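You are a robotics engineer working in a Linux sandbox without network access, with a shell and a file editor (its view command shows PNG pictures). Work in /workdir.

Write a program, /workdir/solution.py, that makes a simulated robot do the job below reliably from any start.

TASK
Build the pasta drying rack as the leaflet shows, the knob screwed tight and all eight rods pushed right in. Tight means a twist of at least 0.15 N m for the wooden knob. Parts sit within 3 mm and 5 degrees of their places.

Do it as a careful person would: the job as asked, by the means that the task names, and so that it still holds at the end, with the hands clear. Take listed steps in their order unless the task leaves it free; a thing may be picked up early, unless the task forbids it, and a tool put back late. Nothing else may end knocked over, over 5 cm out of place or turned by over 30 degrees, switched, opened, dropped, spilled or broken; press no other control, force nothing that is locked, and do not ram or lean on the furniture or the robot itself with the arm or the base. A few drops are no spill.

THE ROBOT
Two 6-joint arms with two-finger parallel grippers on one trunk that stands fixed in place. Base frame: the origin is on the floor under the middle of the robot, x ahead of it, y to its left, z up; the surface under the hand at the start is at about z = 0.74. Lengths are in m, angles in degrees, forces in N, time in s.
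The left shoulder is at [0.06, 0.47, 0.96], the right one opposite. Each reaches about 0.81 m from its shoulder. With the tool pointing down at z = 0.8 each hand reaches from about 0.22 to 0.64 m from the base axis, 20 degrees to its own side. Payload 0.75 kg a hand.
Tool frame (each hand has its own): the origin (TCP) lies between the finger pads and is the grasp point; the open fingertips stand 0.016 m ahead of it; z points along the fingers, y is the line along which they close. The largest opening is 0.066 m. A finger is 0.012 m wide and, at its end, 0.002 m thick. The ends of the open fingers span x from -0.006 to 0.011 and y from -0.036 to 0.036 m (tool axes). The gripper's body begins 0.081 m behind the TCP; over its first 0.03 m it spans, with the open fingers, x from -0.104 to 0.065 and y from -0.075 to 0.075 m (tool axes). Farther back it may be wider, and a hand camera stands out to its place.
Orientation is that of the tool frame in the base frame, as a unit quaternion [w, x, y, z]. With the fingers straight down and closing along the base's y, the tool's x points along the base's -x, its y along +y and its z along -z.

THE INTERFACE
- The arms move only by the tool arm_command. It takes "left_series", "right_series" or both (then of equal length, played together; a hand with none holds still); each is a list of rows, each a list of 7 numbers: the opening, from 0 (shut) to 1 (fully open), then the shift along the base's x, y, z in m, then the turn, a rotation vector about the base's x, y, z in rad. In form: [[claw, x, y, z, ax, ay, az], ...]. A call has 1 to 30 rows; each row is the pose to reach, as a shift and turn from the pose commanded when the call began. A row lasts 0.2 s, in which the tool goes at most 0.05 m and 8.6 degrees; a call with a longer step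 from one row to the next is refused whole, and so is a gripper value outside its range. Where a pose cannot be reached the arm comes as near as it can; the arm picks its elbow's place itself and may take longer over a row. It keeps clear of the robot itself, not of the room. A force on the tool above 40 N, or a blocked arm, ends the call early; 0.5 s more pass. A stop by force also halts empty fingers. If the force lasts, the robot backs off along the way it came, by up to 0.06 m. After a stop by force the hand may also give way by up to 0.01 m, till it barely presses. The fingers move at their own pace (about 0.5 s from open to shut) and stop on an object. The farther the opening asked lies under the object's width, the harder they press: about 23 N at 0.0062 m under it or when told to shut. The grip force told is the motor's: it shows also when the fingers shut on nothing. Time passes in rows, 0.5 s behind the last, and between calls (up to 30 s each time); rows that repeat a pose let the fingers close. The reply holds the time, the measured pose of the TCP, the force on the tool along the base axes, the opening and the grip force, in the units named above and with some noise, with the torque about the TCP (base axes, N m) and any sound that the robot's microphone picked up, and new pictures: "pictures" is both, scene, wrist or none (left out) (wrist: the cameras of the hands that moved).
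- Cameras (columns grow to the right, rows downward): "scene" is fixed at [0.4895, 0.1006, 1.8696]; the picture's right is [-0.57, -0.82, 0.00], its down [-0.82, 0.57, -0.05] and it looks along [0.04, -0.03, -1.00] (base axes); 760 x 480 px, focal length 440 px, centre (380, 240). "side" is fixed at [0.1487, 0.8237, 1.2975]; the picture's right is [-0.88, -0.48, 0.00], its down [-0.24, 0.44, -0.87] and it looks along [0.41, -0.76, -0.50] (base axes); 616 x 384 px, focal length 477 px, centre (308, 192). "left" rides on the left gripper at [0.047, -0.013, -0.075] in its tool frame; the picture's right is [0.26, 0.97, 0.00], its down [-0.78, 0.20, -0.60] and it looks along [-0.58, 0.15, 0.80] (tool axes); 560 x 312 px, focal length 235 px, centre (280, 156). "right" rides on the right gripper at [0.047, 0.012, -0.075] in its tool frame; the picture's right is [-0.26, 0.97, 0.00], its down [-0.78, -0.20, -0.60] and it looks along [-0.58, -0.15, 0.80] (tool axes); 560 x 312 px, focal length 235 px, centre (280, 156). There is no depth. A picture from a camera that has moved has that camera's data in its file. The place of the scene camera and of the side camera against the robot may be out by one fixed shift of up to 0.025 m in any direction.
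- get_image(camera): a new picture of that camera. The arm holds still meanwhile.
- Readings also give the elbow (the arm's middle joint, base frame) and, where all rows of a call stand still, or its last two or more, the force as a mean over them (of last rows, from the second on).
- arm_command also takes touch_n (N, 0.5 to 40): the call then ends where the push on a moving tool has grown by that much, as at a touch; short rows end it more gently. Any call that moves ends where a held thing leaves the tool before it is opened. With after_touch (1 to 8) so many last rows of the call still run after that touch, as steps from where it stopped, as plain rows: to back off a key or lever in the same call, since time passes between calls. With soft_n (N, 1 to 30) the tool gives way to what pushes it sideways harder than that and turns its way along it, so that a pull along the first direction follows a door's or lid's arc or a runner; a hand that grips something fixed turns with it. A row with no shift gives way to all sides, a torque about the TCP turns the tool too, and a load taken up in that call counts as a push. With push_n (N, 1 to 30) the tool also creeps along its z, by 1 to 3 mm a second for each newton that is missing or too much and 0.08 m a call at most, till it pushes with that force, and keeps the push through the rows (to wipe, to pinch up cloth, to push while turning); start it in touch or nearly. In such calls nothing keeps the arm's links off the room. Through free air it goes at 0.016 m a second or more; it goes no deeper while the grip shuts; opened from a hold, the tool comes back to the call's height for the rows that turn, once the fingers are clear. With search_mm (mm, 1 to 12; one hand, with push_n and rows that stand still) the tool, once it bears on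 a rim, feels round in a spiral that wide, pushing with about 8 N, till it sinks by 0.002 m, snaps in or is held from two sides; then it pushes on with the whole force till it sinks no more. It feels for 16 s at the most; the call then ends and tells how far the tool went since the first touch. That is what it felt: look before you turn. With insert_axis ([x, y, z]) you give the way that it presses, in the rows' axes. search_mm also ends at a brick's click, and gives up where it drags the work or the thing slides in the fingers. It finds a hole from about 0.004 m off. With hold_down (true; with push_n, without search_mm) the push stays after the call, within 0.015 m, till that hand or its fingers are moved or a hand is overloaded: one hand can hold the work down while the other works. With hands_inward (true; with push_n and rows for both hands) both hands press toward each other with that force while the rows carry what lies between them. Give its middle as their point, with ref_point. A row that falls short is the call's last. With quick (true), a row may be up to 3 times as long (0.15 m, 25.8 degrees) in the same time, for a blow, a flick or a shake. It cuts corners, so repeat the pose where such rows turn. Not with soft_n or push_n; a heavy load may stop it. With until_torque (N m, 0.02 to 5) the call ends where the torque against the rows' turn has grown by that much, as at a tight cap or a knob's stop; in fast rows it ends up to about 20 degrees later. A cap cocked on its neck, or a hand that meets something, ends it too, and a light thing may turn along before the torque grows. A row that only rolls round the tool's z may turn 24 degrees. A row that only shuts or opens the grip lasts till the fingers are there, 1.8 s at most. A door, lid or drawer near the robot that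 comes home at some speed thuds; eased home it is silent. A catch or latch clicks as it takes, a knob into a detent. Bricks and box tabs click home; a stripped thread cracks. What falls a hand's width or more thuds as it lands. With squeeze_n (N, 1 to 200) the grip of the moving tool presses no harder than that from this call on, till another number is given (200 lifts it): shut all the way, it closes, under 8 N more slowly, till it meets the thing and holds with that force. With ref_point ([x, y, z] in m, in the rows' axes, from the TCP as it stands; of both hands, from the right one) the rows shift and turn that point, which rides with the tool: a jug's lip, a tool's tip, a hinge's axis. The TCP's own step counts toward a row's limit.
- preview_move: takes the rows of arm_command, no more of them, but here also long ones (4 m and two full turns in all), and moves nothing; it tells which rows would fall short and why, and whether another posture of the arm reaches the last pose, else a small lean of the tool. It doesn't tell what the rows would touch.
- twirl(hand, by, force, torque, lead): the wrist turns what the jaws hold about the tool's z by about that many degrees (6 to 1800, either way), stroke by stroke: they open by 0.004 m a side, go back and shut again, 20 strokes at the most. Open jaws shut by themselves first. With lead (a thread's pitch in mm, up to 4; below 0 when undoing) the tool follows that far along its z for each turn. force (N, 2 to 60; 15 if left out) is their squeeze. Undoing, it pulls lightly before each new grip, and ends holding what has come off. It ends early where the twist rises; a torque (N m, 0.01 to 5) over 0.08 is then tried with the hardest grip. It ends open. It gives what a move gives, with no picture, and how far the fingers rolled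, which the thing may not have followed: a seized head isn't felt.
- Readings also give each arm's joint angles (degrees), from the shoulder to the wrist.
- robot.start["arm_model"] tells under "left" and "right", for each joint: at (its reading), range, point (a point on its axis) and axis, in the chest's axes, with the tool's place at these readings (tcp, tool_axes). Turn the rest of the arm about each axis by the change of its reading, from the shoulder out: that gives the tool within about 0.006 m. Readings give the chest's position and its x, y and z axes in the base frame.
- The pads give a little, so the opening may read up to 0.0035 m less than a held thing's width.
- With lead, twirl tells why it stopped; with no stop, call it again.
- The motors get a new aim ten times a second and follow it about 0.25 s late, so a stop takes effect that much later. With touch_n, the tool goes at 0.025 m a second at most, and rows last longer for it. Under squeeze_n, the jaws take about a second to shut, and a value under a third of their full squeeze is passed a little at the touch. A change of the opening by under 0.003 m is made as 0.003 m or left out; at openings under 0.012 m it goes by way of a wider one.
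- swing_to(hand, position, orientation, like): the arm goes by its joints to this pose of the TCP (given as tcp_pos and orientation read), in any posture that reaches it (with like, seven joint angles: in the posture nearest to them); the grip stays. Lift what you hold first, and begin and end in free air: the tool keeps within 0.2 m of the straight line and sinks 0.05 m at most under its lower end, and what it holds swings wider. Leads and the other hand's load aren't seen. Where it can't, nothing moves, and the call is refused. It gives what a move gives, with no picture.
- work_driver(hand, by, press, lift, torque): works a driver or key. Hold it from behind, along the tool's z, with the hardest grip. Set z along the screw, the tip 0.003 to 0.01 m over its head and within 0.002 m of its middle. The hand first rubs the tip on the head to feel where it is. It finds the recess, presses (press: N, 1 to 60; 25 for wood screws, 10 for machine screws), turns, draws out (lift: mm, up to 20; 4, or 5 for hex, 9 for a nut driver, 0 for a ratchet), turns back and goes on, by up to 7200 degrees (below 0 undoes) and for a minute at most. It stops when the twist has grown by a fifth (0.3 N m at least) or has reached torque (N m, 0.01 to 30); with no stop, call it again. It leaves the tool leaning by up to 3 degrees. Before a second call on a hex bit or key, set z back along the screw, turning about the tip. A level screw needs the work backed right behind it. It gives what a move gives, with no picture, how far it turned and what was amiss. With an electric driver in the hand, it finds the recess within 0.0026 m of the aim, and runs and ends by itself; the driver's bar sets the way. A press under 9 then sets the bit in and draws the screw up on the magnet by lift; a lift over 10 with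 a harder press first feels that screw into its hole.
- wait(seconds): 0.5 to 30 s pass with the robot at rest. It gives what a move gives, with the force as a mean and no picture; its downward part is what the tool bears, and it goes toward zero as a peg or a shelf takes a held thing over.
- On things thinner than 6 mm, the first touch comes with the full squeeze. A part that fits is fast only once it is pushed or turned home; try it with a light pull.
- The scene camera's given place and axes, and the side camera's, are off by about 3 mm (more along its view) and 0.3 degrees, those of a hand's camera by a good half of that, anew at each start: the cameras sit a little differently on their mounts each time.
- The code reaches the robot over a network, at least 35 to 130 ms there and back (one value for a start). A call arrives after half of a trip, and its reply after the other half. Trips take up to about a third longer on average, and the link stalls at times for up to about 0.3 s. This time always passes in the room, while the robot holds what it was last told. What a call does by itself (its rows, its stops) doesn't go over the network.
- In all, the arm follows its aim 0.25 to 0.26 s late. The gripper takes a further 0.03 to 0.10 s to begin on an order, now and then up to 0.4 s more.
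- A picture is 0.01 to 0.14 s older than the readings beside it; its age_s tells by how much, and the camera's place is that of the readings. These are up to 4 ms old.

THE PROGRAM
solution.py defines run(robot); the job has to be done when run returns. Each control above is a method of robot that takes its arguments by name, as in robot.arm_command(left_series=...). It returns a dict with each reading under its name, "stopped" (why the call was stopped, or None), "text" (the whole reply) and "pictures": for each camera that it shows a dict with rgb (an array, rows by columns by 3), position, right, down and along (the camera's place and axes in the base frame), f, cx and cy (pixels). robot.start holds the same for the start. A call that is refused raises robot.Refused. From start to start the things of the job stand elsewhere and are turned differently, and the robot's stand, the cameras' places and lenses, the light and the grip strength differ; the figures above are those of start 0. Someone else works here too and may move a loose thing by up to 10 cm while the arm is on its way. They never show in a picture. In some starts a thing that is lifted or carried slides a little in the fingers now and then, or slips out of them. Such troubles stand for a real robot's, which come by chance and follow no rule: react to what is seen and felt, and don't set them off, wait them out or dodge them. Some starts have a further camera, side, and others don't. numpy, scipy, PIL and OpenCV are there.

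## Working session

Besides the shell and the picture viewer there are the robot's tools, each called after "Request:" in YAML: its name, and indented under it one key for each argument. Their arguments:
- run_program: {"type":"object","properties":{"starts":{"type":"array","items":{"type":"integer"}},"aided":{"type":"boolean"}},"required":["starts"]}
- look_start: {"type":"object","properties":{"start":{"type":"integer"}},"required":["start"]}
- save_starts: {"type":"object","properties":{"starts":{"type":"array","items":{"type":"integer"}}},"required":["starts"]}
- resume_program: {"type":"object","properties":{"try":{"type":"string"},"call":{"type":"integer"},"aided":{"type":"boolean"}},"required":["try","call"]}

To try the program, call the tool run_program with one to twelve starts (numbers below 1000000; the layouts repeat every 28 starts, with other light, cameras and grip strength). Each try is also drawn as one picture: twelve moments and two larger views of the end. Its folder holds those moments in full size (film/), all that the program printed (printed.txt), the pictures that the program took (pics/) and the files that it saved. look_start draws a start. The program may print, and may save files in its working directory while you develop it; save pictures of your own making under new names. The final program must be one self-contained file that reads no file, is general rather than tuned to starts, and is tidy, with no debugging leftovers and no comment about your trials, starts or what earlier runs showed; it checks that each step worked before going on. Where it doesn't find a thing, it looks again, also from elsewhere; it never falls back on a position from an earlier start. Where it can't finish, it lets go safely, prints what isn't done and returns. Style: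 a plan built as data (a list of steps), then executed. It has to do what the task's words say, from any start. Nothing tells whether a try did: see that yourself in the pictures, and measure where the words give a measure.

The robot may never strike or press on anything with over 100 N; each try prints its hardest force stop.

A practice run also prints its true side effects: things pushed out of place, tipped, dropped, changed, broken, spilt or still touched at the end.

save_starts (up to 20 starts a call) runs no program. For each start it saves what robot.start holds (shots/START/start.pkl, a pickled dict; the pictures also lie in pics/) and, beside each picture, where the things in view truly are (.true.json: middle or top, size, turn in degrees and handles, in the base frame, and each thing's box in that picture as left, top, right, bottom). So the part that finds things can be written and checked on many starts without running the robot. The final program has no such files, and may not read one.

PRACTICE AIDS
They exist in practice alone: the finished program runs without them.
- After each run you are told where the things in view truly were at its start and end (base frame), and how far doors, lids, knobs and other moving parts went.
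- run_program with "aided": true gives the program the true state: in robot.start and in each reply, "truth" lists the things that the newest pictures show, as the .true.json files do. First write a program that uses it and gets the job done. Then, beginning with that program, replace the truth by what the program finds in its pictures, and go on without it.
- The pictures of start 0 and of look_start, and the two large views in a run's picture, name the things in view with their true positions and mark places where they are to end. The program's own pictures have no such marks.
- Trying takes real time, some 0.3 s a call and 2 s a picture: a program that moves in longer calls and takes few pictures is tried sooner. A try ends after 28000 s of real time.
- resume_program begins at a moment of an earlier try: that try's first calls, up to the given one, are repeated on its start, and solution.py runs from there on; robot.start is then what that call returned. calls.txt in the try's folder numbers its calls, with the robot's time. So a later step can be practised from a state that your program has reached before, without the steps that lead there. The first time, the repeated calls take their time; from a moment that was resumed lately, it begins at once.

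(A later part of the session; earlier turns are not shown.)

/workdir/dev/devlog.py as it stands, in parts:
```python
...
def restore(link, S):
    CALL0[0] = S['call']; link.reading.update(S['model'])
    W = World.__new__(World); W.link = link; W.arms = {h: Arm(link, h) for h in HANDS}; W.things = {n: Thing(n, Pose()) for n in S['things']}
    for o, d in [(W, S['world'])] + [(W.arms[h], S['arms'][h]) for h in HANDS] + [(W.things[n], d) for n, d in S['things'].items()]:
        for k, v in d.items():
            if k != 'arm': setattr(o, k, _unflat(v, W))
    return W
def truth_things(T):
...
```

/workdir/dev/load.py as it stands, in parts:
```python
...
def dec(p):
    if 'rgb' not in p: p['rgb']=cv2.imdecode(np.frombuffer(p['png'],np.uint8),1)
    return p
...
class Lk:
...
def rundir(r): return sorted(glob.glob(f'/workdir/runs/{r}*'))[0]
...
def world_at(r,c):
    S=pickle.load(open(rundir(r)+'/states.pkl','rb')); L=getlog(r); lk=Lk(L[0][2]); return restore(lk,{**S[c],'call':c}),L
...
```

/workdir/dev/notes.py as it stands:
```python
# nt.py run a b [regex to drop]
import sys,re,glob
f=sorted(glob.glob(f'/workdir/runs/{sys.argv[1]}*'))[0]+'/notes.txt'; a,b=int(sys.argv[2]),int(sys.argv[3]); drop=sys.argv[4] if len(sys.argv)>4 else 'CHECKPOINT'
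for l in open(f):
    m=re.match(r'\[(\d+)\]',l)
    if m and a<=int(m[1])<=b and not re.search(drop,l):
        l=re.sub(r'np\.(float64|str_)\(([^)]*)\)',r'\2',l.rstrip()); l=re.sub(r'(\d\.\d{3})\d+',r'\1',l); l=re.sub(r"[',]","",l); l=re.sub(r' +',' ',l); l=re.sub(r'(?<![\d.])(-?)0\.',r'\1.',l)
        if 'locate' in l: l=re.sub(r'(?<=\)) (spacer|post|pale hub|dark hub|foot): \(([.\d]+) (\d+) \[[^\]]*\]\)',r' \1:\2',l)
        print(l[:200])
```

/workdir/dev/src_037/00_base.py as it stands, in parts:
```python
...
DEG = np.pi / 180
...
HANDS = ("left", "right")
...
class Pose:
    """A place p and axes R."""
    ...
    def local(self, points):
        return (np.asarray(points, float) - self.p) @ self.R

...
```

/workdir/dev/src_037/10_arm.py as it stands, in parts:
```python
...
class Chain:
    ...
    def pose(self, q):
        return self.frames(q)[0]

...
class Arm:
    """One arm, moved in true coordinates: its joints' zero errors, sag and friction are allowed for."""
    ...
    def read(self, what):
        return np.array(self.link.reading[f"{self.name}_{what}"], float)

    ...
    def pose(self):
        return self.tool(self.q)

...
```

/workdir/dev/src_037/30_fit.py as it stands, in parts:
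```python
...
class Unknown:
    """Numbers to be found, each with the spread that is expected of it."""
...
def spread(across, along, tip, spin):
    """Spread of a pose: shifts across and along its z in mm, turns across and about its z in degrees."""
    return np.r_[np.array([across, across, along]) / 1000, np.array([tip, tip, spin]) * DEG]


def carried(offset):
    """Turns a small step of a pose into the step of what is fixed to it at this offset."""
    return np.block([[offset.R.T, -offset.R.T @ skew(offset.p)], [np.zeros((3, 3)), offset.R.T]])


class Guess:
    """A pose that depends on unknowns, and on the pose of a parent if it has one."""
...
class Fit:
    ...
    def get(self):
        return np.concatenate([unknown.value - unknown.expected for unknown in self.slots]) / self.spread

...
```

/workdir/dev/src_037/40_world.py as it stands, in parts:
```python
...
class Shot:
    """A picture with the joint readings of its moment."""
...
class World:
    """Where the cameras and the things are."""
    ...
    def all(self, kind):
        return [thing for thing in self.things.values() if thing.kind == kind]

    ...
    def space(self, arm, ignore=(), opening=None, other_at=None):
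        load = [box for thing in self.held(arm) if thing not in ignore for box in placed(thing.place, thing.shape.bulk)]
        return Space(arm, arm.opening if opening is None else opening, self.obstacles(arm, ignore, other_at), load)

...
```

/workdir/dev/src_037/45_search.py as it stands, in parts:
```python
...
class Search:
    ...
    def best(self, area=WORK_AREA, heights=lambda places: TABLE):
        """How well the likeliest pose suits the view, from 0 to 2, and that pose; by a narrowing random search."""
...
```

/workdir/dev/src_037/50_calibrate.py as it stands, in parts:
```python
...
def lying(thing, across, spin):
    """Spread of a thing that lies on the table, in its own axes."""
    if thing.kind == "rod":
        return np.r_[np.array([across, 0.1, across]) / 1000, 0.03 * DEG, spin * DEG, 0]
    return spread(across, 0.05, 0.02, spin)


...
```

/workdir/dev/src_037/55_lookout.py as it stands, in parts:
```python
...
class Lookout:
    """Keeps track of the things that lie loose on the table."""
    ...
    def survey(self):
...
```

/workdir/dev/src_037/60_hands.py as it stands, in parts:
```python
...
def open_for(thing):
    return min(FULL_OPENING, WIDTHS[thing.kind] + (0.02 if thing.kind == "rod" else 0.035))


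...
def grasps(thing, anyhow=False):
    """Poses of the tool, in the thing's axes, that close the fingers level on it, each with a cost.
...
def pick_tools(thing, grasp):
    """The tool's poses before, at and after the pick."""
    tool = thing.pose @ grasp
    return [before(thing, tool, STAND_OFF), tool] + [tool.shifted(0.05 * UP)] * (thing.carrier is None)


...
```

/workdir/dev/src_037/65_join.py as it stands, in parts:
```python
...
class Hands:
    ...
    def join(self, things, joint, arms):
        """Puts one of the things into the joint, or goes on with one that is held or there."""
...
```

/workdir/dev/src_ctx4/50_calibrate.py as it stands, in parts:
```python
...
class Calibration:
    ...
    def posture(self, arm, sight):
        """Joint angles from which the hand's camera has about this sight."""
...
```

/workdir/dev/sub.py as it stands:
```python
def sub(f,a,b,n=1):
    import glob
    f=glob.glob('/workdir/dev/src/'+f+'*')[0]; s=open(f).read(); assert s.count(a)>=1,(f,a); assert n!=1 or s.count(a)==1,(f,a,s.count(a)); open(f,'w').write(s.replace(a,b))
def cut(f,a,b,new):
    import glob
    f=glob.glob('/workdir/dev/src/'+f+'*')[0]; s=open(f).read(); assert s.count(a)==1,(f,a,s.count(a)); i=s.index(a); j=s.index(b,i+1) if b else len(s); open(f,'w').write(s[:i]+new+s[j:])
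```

View /workdir/pics/m1.png

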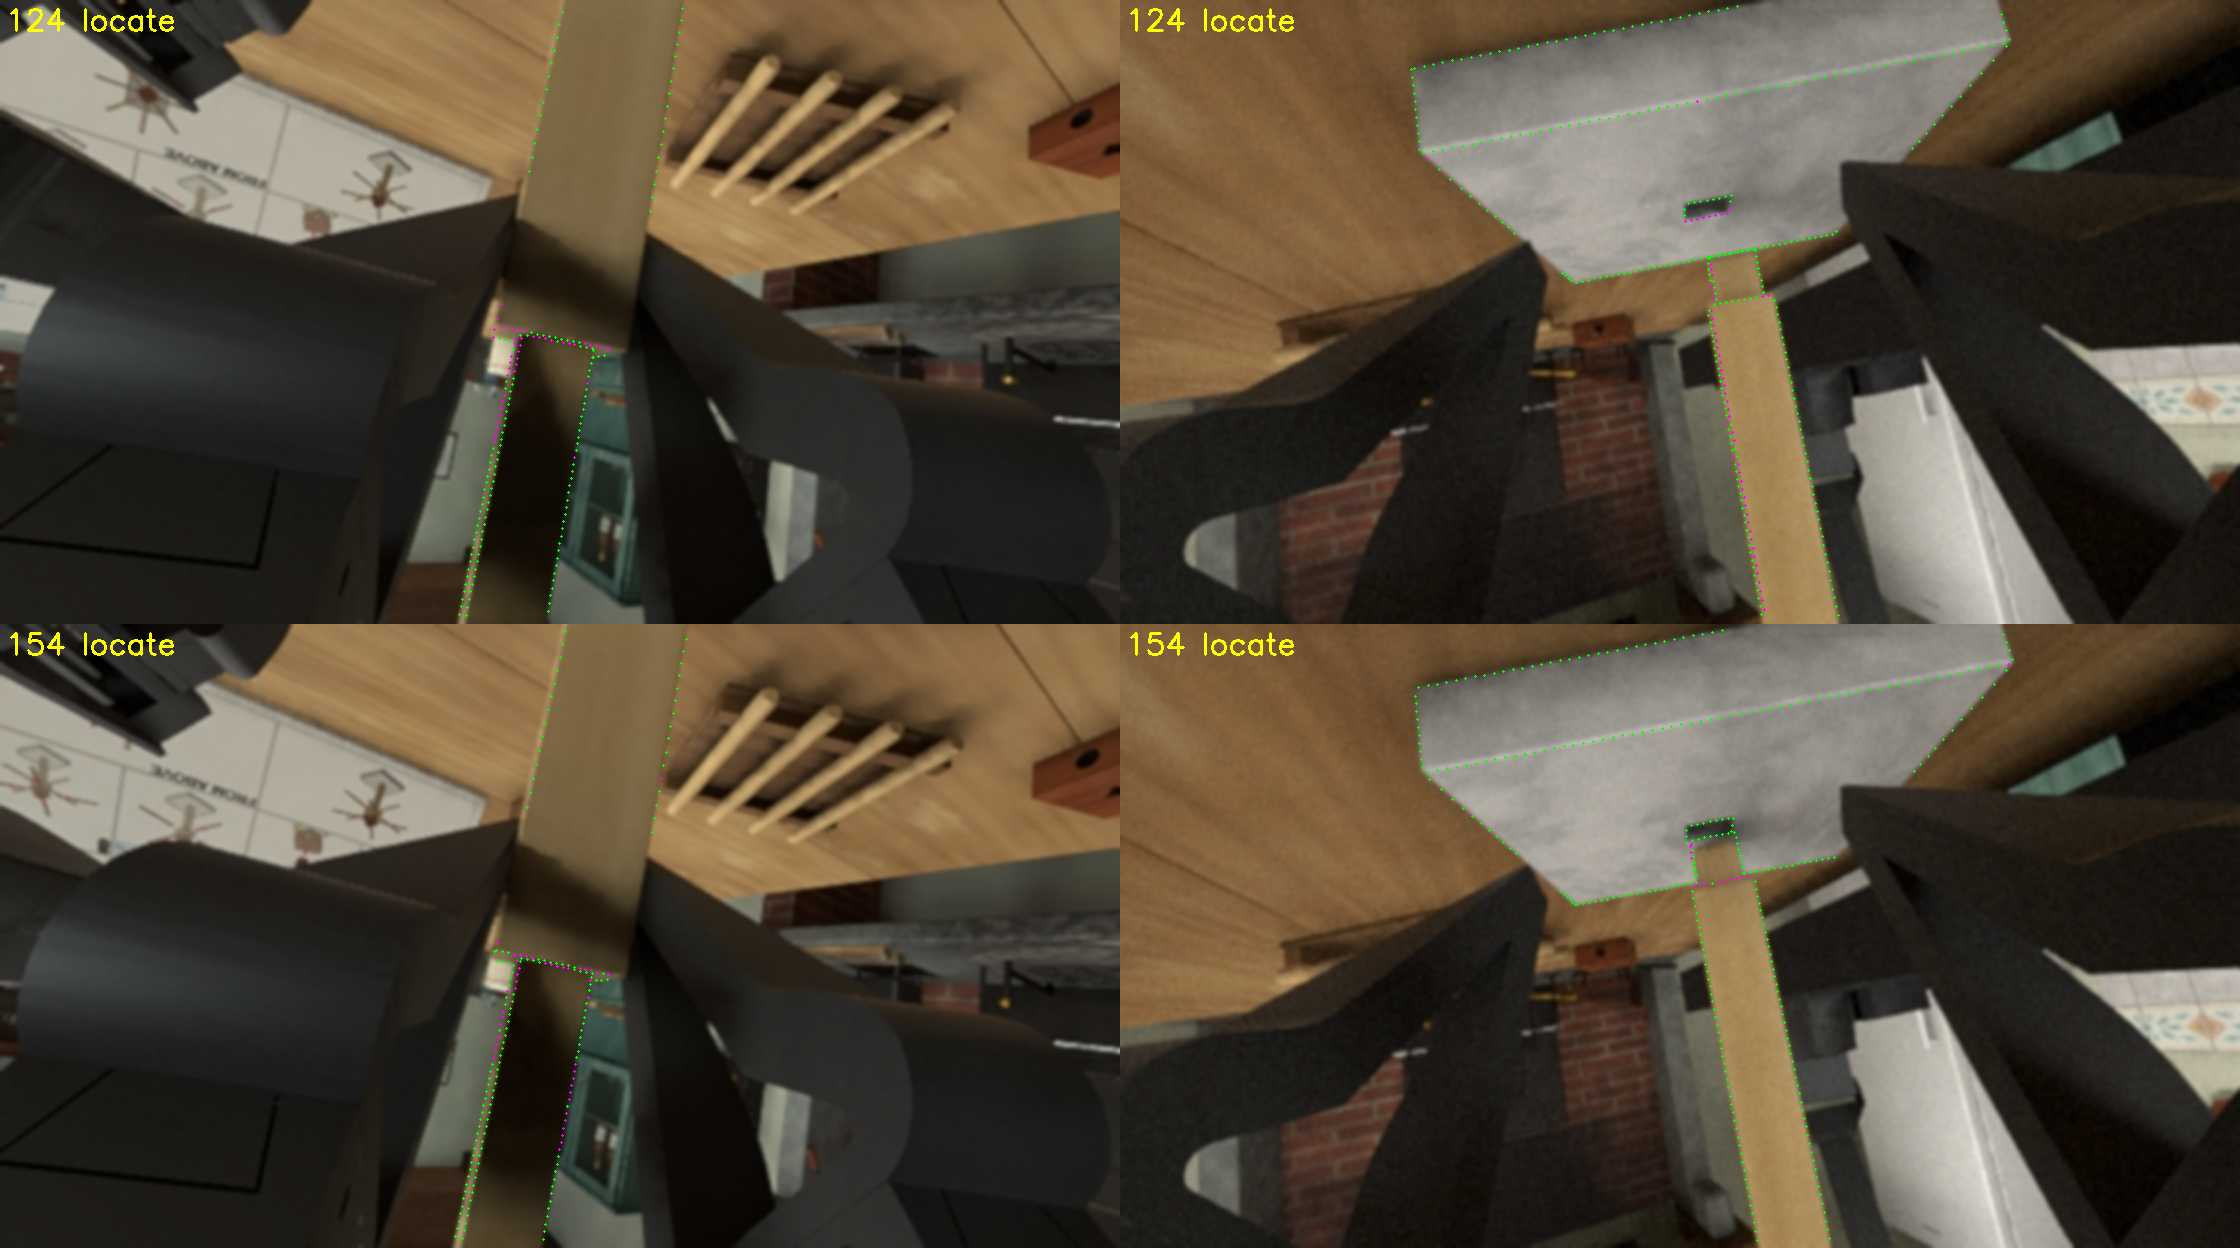

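```bash
cd /workdir; python3 dev/notes.py 037_start259 670 720 'CHECKPOINT|review|locate|settle|ends' | cut -c1-150 | head -14; echo; python3 dev/notes.py 037_start257 800 860 'CHECKPOINT|review|locate|settle|ends' | cut -c1-150 | head -14; echo;  python3 dev/notes.py 037_start254 480 740 'CHECKPOINT|review|locate|settle|ends|gauge' | cut -c1-130 | head -70
```

```text
[672] misfit 5.0 .4 .5 22 ([.422 .142 .997] -60.0 93) ([.32 .078 .88] 167.0 0)
[675] enter 0 True -13.9 .2 -.1 -9.2 ([.405 .133 .994] -59.0 93) ([.319 .078 .88] 167.0 0)
[678] pushed [-.81 .52 .52] -1.7 ([.394 .126 .995] -59.0 93) ([.315 .076 .881] 167.0 2)
[681] pushed [-.01 .89 1.74] .2 ([.393 .126 .997] -59.0 94) ([.315 .075 .881] 167.0 3)
[686] gauge rod 4 .81 .35 98.9
[686] shortfall rod 4 [.93 .08 2.14] True ([.404 .13 .987] -57.0 88) ([.32 .078 .99] -58.0 0)
[686] STEP push rod 4 into the dark hub 1272.8 176
[686] shift rod 8
[686] TROUBLE the rod 8 is out of reach
[694] shift rod 8
[694] TROUBLE the rod 8 is out of reach
[699] fetch rod 8 1.0 right [-11.65 . 4.26] 35
[708] closed rod 8 10.5 32.8 [-1.32 -1.24 -.59] ([.381 -.28 .76] -115.0 90)
[712] vantage left 4.8 ([.0 .0 .0] 71 25 249 1.3)

[803] misfit 3.6 .9 .3 21 ([.455 .152 .995] -60.0 93) ([.355 .088 .88] 168.0 0)
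[806] enter 0 True -14.6 1.5 -.2 -9.5 ([.439 .143 .993] -59.0 92) ([.354 .088 .88] 168.0 0)
[809] pushed [-.62 1.23 .71] -.8 ([.429 .137 .994] -59.0 92) ([.35 .086 .881] 167.0 2)
[814] gauge rod 4 .87 .48 99.4
[814] shortfall rod 4 [1.48 .2 1.55] True ([.438 .141 .987] -57.0 88) ([.355 .088 .99] -148.0 0)
[814] STEP push rod 4 into the dark hub 1549.8 220
[814] shift rod 5
[814] TROUBLE the rod 5 is out of reach
[822] shift rod 5
[822] TROUBLE the rod 5 is out of reach
[827] fetch rod 5 .2 right [-13.8 -. 23.57] 10
[836] closed rod 5 9.9 24.4 [-1.27 -.09 .11] ([.6 -.343 .761] -98.0 90)
[840] vantage left 3.6 ([.0 .0 .2] 80 15 189 .0)
[844] misfit 30.1 1.7 2.4 47 ([.232 .01 .991] -57.0 91) ([.355 .088 .88] 167.0 0)

[481] pushed [.47 .36 1.35] 1.4 ([.381 .187 .946] -2.0 92) ([.377 .092 .88] -180.0 2)
[486] shortfall rod 4 [.26 .06 2.84] True ([.38 .195 .938] -2.0 87) ([.376 .097 .942] 178.0 0)
[486] STEP push rod 2 into the pale hub 968.4 136
[486] fetch rod 5 .0 right [-7.55 . 22.36] 20
[499] closed rod 5 10.6 29.3 [-.81 .54 5.42] ([.48 -.184 .76] -103.0 90)
[503] vantage left 12.4 ([.5 .0 .4] 108 -25 221 .3)
[509] TROUBLE the rod 5 and its place are not both to be seen
[519] vantage left 13.0 ([.4 .0 .1] 166 -22 167 .3)
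[525] misfit 47.1 7.8 2.5 64 ([.375 -.066 .937] 180.0 89) ([.376 .097 .88] -180.0 0)
[534] misfit 3.6 2.6 1.3 21 ([.379 -.022 .944] -176.0 91) ([.376 .097 .88] -180.0 0)
[545] misfit 6.2 3.0 1.1 23 ([.376 -.024 .945] -178.0 91) ([.376 .097 .88] -180.0 0)
[553] misfit 5.3 1.1 1.3 22 ([.376 -.022 .947] -178.0 92) ([.376 .097 .88] -180.0 0)
[559] enter 0 True 2.1 .8 .2 4.1 ([.376 -.009 .947] -179.0 92) ([.377 .103 .881] -180.0 3)
[562] eased True [17.06 1.86 1.45] ([.374 -.017 .947] -179.0 92) ([.376 .098 .88] -180.0 0)
[565] misfit 25.4 2.8 .8 43 ([.374 -.04 .948] -179.0 92) ([.376 .098 .88] -180.0 1)
[571] misfit 5.8 .5 .4 23 ([.374 -.019 .95] -179.0 92) ([.376 .098 .88] -180.0 1)
[574] enter 0 True 2.9 1.0 .9 5.3 ([.377 -.007 .948] -179.0 92) ([.378 .104 .881] -180.0 3)
[577] eased True [17.51 3.45 1.09] ([.375 -.015 .948] -179.0 92) ([.376 .099 .88] -180.0 1)
[580] misfit 24.2 4.5 .3 41 ([.374 -.037 .95] -179.0 92) ([.376 .099 .88] -180.0 1)
[583] misfit 5.4 1.0 .2 22 ([.375 -.017 .945] -179.0 92) ([.376 .099 .88] -180.0 1)
[588] misfit 4.7 .6 .1 22 ([.375 -.016 .944] -180.0 92) ([.376 .099 .88] -180.0 1)
[591] enter 0 True 2.9 2.3 -2.0 5.1 ([.378 -.007 .943] 178.0 91) ([.378 .105 .881] -180.0 4)
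[594] eased True [17.67 1.79 1.69] ([.376 -.012 .943] 179.0 91) ([.377 .101 .88] -180.0 2)
[597] misfit 19.5 2.4 1.8 36 ([.375 -.036 .945] 179.0 91) ([.376 .097 .88] -180.0 0)
[603] misfit 5.8 1.8 .6 23 ([.371 -.021 .947] -179.0 92) ([.376 .097 .88] -180.0 0)
[608] misfit 4.3 .1 .5 21 ([.374 -.019 .947] -179.0 92) ([.376 .097 .88] -180.0 0)
[611] enter 0 True 3.1 1.2 .1 5.3 ([.376 -.007 .947] 180.0 92) ([.378 .104 .881] -180.0 4)
[614] eased True [13.19 5.06 1.88] ([.373 -.014 .945] -179.0 92) ([.377 .097 .88] -179.0 0)
[617] misfit 23.9 3.6 .6 41 ([.374 -.04 .946] -179.0 92) ([.377 .097 .88] -179.0 0)
[623] misfit 5.4 .9 .9 22 ([.376 -.021 .948] -179.0 92) ([.377 .097 .88] -179.0 0)
[626] enter 0 True 2.2 2.0 -.1 5.5 ([.379 -.007 .947] -179.0 92) ([.378 .104 .881] -180.0 4)
[629] eased True [18. 1.37 1.29] ([.377 -.016 .946] -179.0 92) ([.377 .099 .88] -180.0 1)
[630] TROUBLE the rod 5 does not go in
[640] vantage left 7.5 ([.4 .0 .4] 72 9 236 .4)
[646] misfit 22.8 4.0 1.2 40 ([.374 -.038 .944] -10.0 90) ([.377 .099 .88] -180.0 1)
[652] misfit 1.8 1.3 .6 19 ([.372 -.019 .946] -41.0 91) ([.377 .099 .88] -180.0 1)
[657] misfit 3.5 .8 .4 20 ([.372 -.021 .947] -51.0 92) ([.377 .099 .88] -180.0 1)
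[660] enter 0 True -2.6 1.6 1.3 1.6 ([.372 -.011 .947] -46.0 91) ([.377 .102 .88] -180.0 2)
[663] enter 1 True -8.6 .6 -.9 -1.1 ([.373 -.008 .945] -41.0 91) ([.377 .099 .88] -180.0 1)
[666] pushed [-1.53 .7 .17] .2 ([.373 .004 .945] -52.0 92) ([.377 .1 .88] -180.0 2)
[671] shortfall rod 5 [.23 .13 2.51] True ([.374 -.002 .938] 88.0 87) ([.376 .097 .942] 178.0 0)
[671] STEP push rod 3 into the pale hub 1301.4 200
[671] fetch rod 3 2.8 left [ -8.36 -. -26.42] 10
[679] closed rod 3 10.7 29.1 [ 1.47 .19 -.22] ([.437 .25 .76] -94.0 90)
[683] vantage right 3.1 ([.0 .1 .3] 97 22 198 .0)
[688] misfit 21.4 9.7 1.2 39 ([.24 .102 .937] -91.0 89) ([.376 .097 .88] -180.0 0)
[694] misfit 19.8 .6 .5 37 ([.242 .102 .947] -89.0 88) ([.376 .097 .88] -180.0 0)
[700] misfit 4.2 .3 .1 21 ([.257 .1 .948] -88.0 88) ([.376 .097 .88] -180.0 0)
[703] enter 0 True -2.4 1.5 .8 .8 ([.271 .099 .947] -88.0 88) ([.381 .096 .88] -180.0 2)
[706] enter 1 True -8.5 .6 -.2 -1.1 ([.275 .1 .946] -89.0 88) ([.38 .097 .88] -180.0 2)
[709] pushed [.64 1.12 .11] 1.8 ([.286 .098 .946] -88.0 88) ([.381 .096 .88] -180.0 2)
[714] shortfall rod 3 [1.22 .09 2.74] True ([.278 .1 .938] -97.0 93) ([.377 .097 .942] 178.0 0)
[714] STEP push rod 4 into the pale hub 1371.5 211
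[714] fetch rod 6 4.6 right [ -8. . -24.77] 0
[717] TROUBLE the fingers have no room at the rod 6
[726] fetch rod 6 6.9 right [-7.91 . -1.17] 10
[735] closed rod 6 10.7 29.3 [ .76 .19 -.32] ([.471 -.223 .76] -103.0 90)
[739] vantage left 4.2 ([.0 .0 .3] 110 28 202 .6)
```

```bash
cd /workdir; cat > /tmp/b.py <<'EOF'
exec(open('/workdir/dev/load.py').read())
def note(*a): pass
np.set_printoptions(precision=4,suppress=True,linewidth=200)
for run,c,name in (('037_start257',814,'rod 5'),('037_start259',686,'rod 8')):
    W,L=world_at(run,c)
    for n,k,r in L[:c+1]: W.link.reading.update(r)
    rod=W.things[name]; print(name,rod.pose.p,round(rod.pose.lean/DEG,1),rod.tumbled,'rest',W.things['rest 2'].pose.p,W.things['rest 2'].pose.local(rod.pose.p),[ (a.shift*1e3) for a in W.arms.values()])
    S=pickle.load(open(rundir(run)+'/states.pkl','rb')); W0,_=world_at(run,min(S)); print('   first',[W0.things[f'rod {i}'].pose.p[2].round(4) for i in range(1,9)],W0.things['rest 2'].pose.p)
    arm=W.arms['right']; sp=W.space(arm,[rod],open_for(rod),other_at=[]); best=[]
    for cost,g in grasps(rod):
        ch=[arm.posture(t) for t in pick_tools(rod,g)]
        if all(map(sp.allows,ch)):
            gaps=np.min([sp.gaps(q) for q in ch],0); best.append((round(gaps.min()*1e3,1),int(gaps.argmin()),round(180-(rod.pose@g).lean/DEG)))
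    print('  ',arm.name,len(best),sorted(best)[::-1][:4])
EOF
python3 /tmp/b.py; grep -n -i 'rest' dev/src/20_shapes.py | cut -c1-200; cat dev/src/50_calibrate.py
```

```text
rod 5 [ 0.6009 -0.3419  0.7505] 90.2 False rest [ 0.6001 -0.2832  0.74  ] [ 0.0085 -0.0581  0.0105] [array([-10.106 ,  -5.3356,   0.237 ]), array([-6.3365, -3.854 ,  1.0378])]
   first [np.float64(0.7601), np.float64(0.7601), np.float64(0.76), np.float64(0.7598), np.float64(0.7505), np.float64(0.7602), np.float64(0.7604), np.float64(0.7605)] [ 0.6001 -0.2832  0.74  ]
   right 61 [(np.float64(-0.5), 16, 50), (np.float64(-0.5), 16, 30), (np.float64(-0.5), 11, 50), (np.float64(-0.5), 11, 45)]
rod 8 [ 0.3813 -0.2864  0.7518] 91.6 False rest [ 0.4002 -0.2303  0.74  ] [-0.0071  0.0588  0.0118] [array([-6.0435,  3.4017, -0.6709]), array([-2.0507, -0.1818, -0.0197])]
   first [np.float64(0.7602), np.float64(0.76), np.float64(0.7599), np.float64(0.76), np.float64(0.7611), np.float64(0.758), np.float64(0.7562), np.float64(0.7518)] [ 0.4002 -0.2303  0.74  ]
   right 106 [(np.float64(-0.5), 16, 40), (np.float64(-0.5), 16, 10), (np.float64(-0.5), 16, 10), (np.float64(-0.5), 16, 10)]
96:ROD_RADIUS, ROD_LENGTH, ROD_DEPTH, ROD_REST_HEIGHT, ROD_PITCH = 0.006, 0.17, 0.017, 0.02, 0.04
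147:    "rest": Shape().fill(Pose((0, 0, 0.002)), (0.065, 0.08, 0.002))
152:ON_REST = [Pose((0, (i - 1.5) * ROD_PITCH, ROD_REST_HEIGHT), ry(np.pi / 2)) for i in range(4)]
154:SHAPES["rods on rest"] = functools.reduce(lambda shape, at: shape.add(SHAPES["rod"], at), ON_REST, Shape())


# ---------------------------------------------------------------- finding the arms' and cameras' errors

ZERO_SPREAD = np.array([1.2, 0.6, 0.6, 3.0, 1.8, 3.0]) * DEG
ARM_SPREAD = np.r_[ZERO_SPREAD, np.full(3, 0.003)]
OVERHEAD_SPREAD = spread(13, 13, 0.35, 0.35)


def lying(thing, across, spin):
    """Spread of a thing that lies on the table, in its own axes."""
    if thing.kind == "rod":
        return np.r_[np.array([across, 0.1, across]) / 1000, 0.03 * DEG, spin * DEG, 0]
    return spread(across, 0.05, 0.02, spin)


def by_arm_errors(arm, view):
    """How the hand camera's pose changes with the joints' zeros and the arm's place."""
    camera = view.camera
    J = np.c_[arm.chain.jacobian(view.joints[arm.name], camera.p - arm.shift), np.eye(6, 3)]
    return np.kron(np.eye(2), camera.R.T) @ J


class Calibration:
    """Looks at the things with all cameras and finds what makes the pictures agree."""

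    SIGHTS = [("foot", 0, 10, 0, 0.24), ("rest", 0, 15, 0, 0.2), ("foot", 25, 35, -30, 0.17),
              ("foot", -30, 30, 70, 0.2), ("foot", -35, 45, 150, 0.22), ("rest", -20, 5, -80, 0.17),
              ("rest", 30, 30, 40, 0.2), ("rest", 0, 40, 150, 0.22), ("foot", 0, 20, -60, 0.28)]

    def __init__(self, world):
        self.world, self.shots = world, []
        self.marks = [thing for thing in world.things.values() if thing.kind not in ("leaflet", "rest") and not thing.missing]
        self.doubt = np.diag(np.r_[ARM_SPREAD, ARM_SPREAD, 0.013, 0.013] ** 2)

    def find_mount(self, hand, shots):
        """The hand camera's place, from the fingers in its pictures."""
        mount = Guess(self.world.told_mounts[hand], spread(1.6, 3.0, 0.17, 0.17))
        sightings = [(View(shot.picture, mount.base), mount, [("fingers", finger_shape(shot.openings[hand]), Guess(Pose()))])
                     for shot in shots]
        if Fit(sightings).search().match.get("fingers", 0) > 0.4:
            self.world.mounts[hand] = mount.pose()

    def locate_camera(self, shot):
        """Searches for the things in one picture and learns from it; tells whether they were there."""
        world, arm = self.world, self.world.arms[shot.name]
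        view = world.view(shot)
        H = np.zeros((6, 20))
        first = 9 * HANDS.index(arm.name)
        H[:, first:first + 9] = by_arm_errors(arm, view)
        H[:3, 18:] = -view.camera.R.T[:, :2]
        noise = np.diag(spread(2.5, 4, 0.5, 0.4) ** 2)
        step, root = Unknown(np.ones(6)), np.linalg.cholesky(H @ self.doubt @ H.T + noise)
        camera = Guess(view.camera, terms=[(step, root)])
        Fit([world.sighting(view, camera, {thing: Guess(thing.pose) for thing in self.marks})]).search(6)
        fit = Fit([world.sighting(view, camera, {thing: Guess(thing.pose, lying(thing, 3, 2)) for thing in self.marks})])
        fit.refine((6, 4, 3, 2))
        note("cal view", shot.name, round(fit.score), step.value, {str(k): round(v, 2) for k, v in fit.match.items()})
        keep_fit(fit, "cal")
        if fit.score < 40:
            return False
        gain = self.doubt @ H.T @ np.linalg.inv(H @ self.doubt @ H.T + noise + root @ step.doubt @ root.T)
        change = gain @ root @ step.value
        self.doubt -= gain @ H @ self.doubt
        for i, each in enumerate(world.arms.values()):
            each.correct(change[9 * i:9 * i + 9])
        world.overhead = world.overhead.shifted((*change[18:], 0))
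        for thing in world.things.values():
            thing.place = thing.place.shifted((*change[18:], 0))
        return True

    def adjust(self, reaches):
        """Fits the arms' errors, the overhead camera and the things to all pictures at once."""
        world = self.world
        errors = {hand: Unknown(ARM_SPREAD) for hand in HANDS}
        for hand, arm in world.arms.items():
            errors[hand].expected = -np.r_[arm.zero, arm.shift]
        overhead = Guess(world.overhead, OVERHEAD_SPREAD)
        overhead.own.expected = world.overhead.step_to(camera_pose(self.shots[0].picture))
        guesses = {thing: Guess(thing.pose, lying(thing, 4, 3)) for thing in self.marks}
        sightings = []
        for view in map(world.view, self.shots):
            camera = overhead if view.name == "scene" else Guess(
                view.camera, VIEW_JITTER, terms=[(errors[view.name], by_arm_errors(world.arms[view.name], view))])
            shown = {thing: guess for thing, guess in guesses.items() if view.name in HANDS or thing.kind != "rod"}
            sightings.append(world.sighting(view, camera, shown))
        Fit(sightings).refine(reaches)
        for hand, arm in world.arms.items():
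            arm.correct(errors[hand].value)
        before, world.overhead = world.overhead, overhead.pose()
        for thing in world.things.values():
            ray = world.overhead.R @ before.local(thing.pose.p)
            seen = Pose(world.overhead.p + ray * (thing.pose.p[2] - world.overhead.p[2]) / ray[2], thing.pose.R)
            thing.place = guesses[thing].pose() if thing in guesses else seen
        note("adjust", {h: ((a.zero / DEG).round(2).tolist(), (a.shift * 1e3).round(1).tolist()) for h, a in world.arms.items()})

    def run(self, overview):
        world = self.world
        self.shots = [overview]
        for arm in world.arms.values():
            shots = [world.shoot(arm.name)]
            self.find_mount(arm.name, shots)
            for kind, *direction in self.SIGHTS:
                if sum(shot.name == arm.name for shot in self.shots) < 6:
                    point = min((thing.pose.p for thing in world.all(kind)), key=lambda p: norm(p - arm.chain.shoulder))
                    shot = world.sight(arm, point, *direction)
                    shots += [shot] if shot else []
                    self.shots += [shot] if shot and self.locate_camera(shot) else []
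            self.find_mount(arm.name, shots)
            world.park(arm)
            if sum(shot.name == arm.name for shot in self.shots) < 3:
                raise Trouble(f"the {arm.name} camera does not find the parts")
            self.adjust((8, 6, 4, 3, 2))
        self.adjust((4, 3, 2, 2))
```

```bash
cd /workdir; cat > dev/recal.py <<'EOF'
# recal.py run part nparts : redoes survey + calibration on the recorded pictures and compares with the truth
exec(open('/workdir/dev/load.py').read())
def note(*a): pass
def keep_fit(*a): pass
np.set_printoptions(precision=1,suppress=True,linewidth=200)
for r in sorted(glob.glob(f'/workdir/runs/{sys.argv[1]}*'))[int(sys.argv[2])::int(sys.argv[3])]:
    S=pickle.load(open(r+'/states.pkl','rb')); L=pickle.load(open(r+'/log.pkl','rb')); c0=min(S)
    old=restore(Lk(L[0][2]),{**S[c0],'call':c0}); [dec(p) for p in L[0][2]['pictures'].values()]
    W=World(Lk(L[0][2])); todo=[i for i in range(c0+1) if L[i][0]=='get_image']; TT={}
    for i in range(c0+1):
        for t in L[i][2].get('truth',[]): TT[t['name'],tuple(np.round(t['centre'],2))]=t
    def shoot(self,name):
        if not todo or L[todo[0]][1]['camera']!=name: return None
        i=todo.pop(0)
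        for n,k,x in L[:i+1]: self.link.reading.update(x)
        return Shot(self,name,dec(L[i][2]['pictures'][name]))
    World.shoot=shoot; World.park=lambda *a:None; Arm.rest=lambda *a:None; World.sight=lambda self,arm,*a:self.shoot(arm.name)
    try: Lookout(W).survey()
    except Exception as e: print('  (',e,')')
    T=truth_things([t for t in TT.values() if t['name']!='leaflet']); out=[]
    for V in (old,W):
        E=[]
        for n,t in V.things.items():
            if t.kind in ('foot','pale hub','dark hub','spacer','knob','post') and n in T: E.append(t.pose.p-T[n].p)
            if t.kind=='rod':
                e=min((t.pose.p-P.p for m,P in T.items() if m.startswith('rod')),key=norm); E.append(e)
        E=np.array(E)*1e3; m=np.median(E,0); out.append(f'shift {m[:2]} rms {np.sqrt(((E-m*(1,1,0))**2).mean(0))}')
    print(r[-3:],' -> '.join(out),'dzero',np.concatenate([(W.arms[h].zero-old.arms[h].zero)/DEG for h in HANDS]),flush=True)
EOF
cd dev; cat > /tmp/e6.py <<'EOF'
from sub import *
cut('50', 'def lying(thing, across, spin):', 'def by_arm_errors', '''def lying(thing, across, spin):
    """A guess that lets the thing slide and turn on the table."""
    return Guess(thing.pose, terms=[(Unknown(spread(across, 0.05, 0.02, spin)), carried(Pose(R=thing.pose.R)))])


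''')
sub('50', '{thing: Guess(thing.pose, lying(thing, 3, 2)) for', '{thing: lying(thing, 3, 2) for')
sub('50', '{thing: Guess(thing.pose, lying(thing, 4, 3)) for', '{thing: lying(thing, 4, 3) for')
EOF
PYTHONPATH=. python3 /tmp/e6.py; cd ..; export OMP_NUM_THREADS=1; (python3 dev/recal.py 037 0 2 > /tmp/d1.txt 2>&1 & python3 dev/recal.py 037 1 2 > /tmp/d2.txt 2>&1; wait); sort /tmp/d1.txt /tmp/d2.txt | cut -c1-200
```

```text
248 shift [3.5 4.2] rms [2.5 0.8 0.6] -> shift [2.6 3. ] rms [1.8 2.  0. ] dzero [ 0.2  0.2 -0.2 -0.   0.  -0.1 -0.2 -0.1  0.  -0.   0.   0. ]
249 shift [6. 8.] rms [4.  4.5 2.4] -> shift [3.4 4.3] rms [0.6 0.6 0. ] dzero [ 0.7 -0.  -0.2  0.   0.3 -0.1 -0.5 -0.2  0.4  0.  -0.1  0.2]
250 shift [ 5.1 -0.9] rms [0.4 1.1 0.5] -> shift [-0.5 -2.3] rms [0.8 0.5 0. ] dzero [ 0.2 -0.1  0.2 -0.1 -0.1  0.1 -0.1 -0.3  0.4 -0.1 -0.1  0.1]
251 shift [-3.3  1. ] rms [2.1 1.1 0.6] -> shift [-3.4 -0.7] rms [0.3 0.4 0. ] dzero [ 0.3  0.  -0.1 -0.  -0.  -0.1 -0.3 -0.   0.  -0.   0.   0.1]
252 shift [-5.4 -2.4] rms [0.8 1.2 0.4] -> shift [ 1.8 -3.8] rms [0.4 0.5 0. ] dzero [ 0.2 -0.2  0.1 -0.  -0.   0.  -0.2  0.  -0.  -0.   0.  -0. ]
253 shift [-0.2  3.9] rms [5.4 3.2 0.2] -> shift [0.3 0.8] rms [0.4 1.3 0. ] dzero [ 1.  -0.  -0.1  0.   0.  -0.1 -1.  -0.1  0.1 -0.   0.   0.1]
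254 shift [-3.   4.9] rms [14.5  1.9  2.2] -> shift [-0.7  3.2] rms [14.6  1.8  0. ] dzero [ 0.1 -0.1  0.2 -0.  -0.1  0.1  0.2 -0.3  0.2  0.   0.1  0.2]
255 shift [ 6.2 -0.8] rms [2.6 1.8 1.2] -> shift [-0.7  0.7] rms [0.5 1.4 0. ] dzero [-0.5  0.2 -0.1 -0.   0.   0.1  0.5 -0.3  0.3 -0.  -0.1  0.1]
256 shift [ 7.  -0.5] rms [1.2 1.6 0.5] -> shift [ 1.6 -1.4] rms [0.3 1.8 0. ] dzero [ 0.2  0.1 -0.   0.   0.   0.  -0.2  0.1 -0.1 -0.   0.   0. ]
257 shift [-8.6  0.7] rms [3.6 1.2 2.5] -> shift [-2.1  0.3] rms [0.3 0.3 0. ] dzero [ 0.5  0.1 -0.1  0.   0.  -0.1 -0.5 -0.1  0.   0.   0.   0.1]
258 shift [-10.5  -0.4] rms [2.3 1.3 0.2] -> shift [ 1.5 -0.7] rms [1.1 0.8 0. ] dzero [-0.2  0.2 -0.3 -0.   0.1 -0.   0.2 -0.1  0.1 -0.  -0.  -0. ]
259 shift [ 0.7 -4.8] rms [3.  0.9 2.5] -> shift [ 5.8 -2.7] rms [1.9 1.1 0. ] dzero [-0.3  0.  -0.   0.  -0.  -0.1  0.2  0.2 -0.2  0.   0.  -0. ]
```

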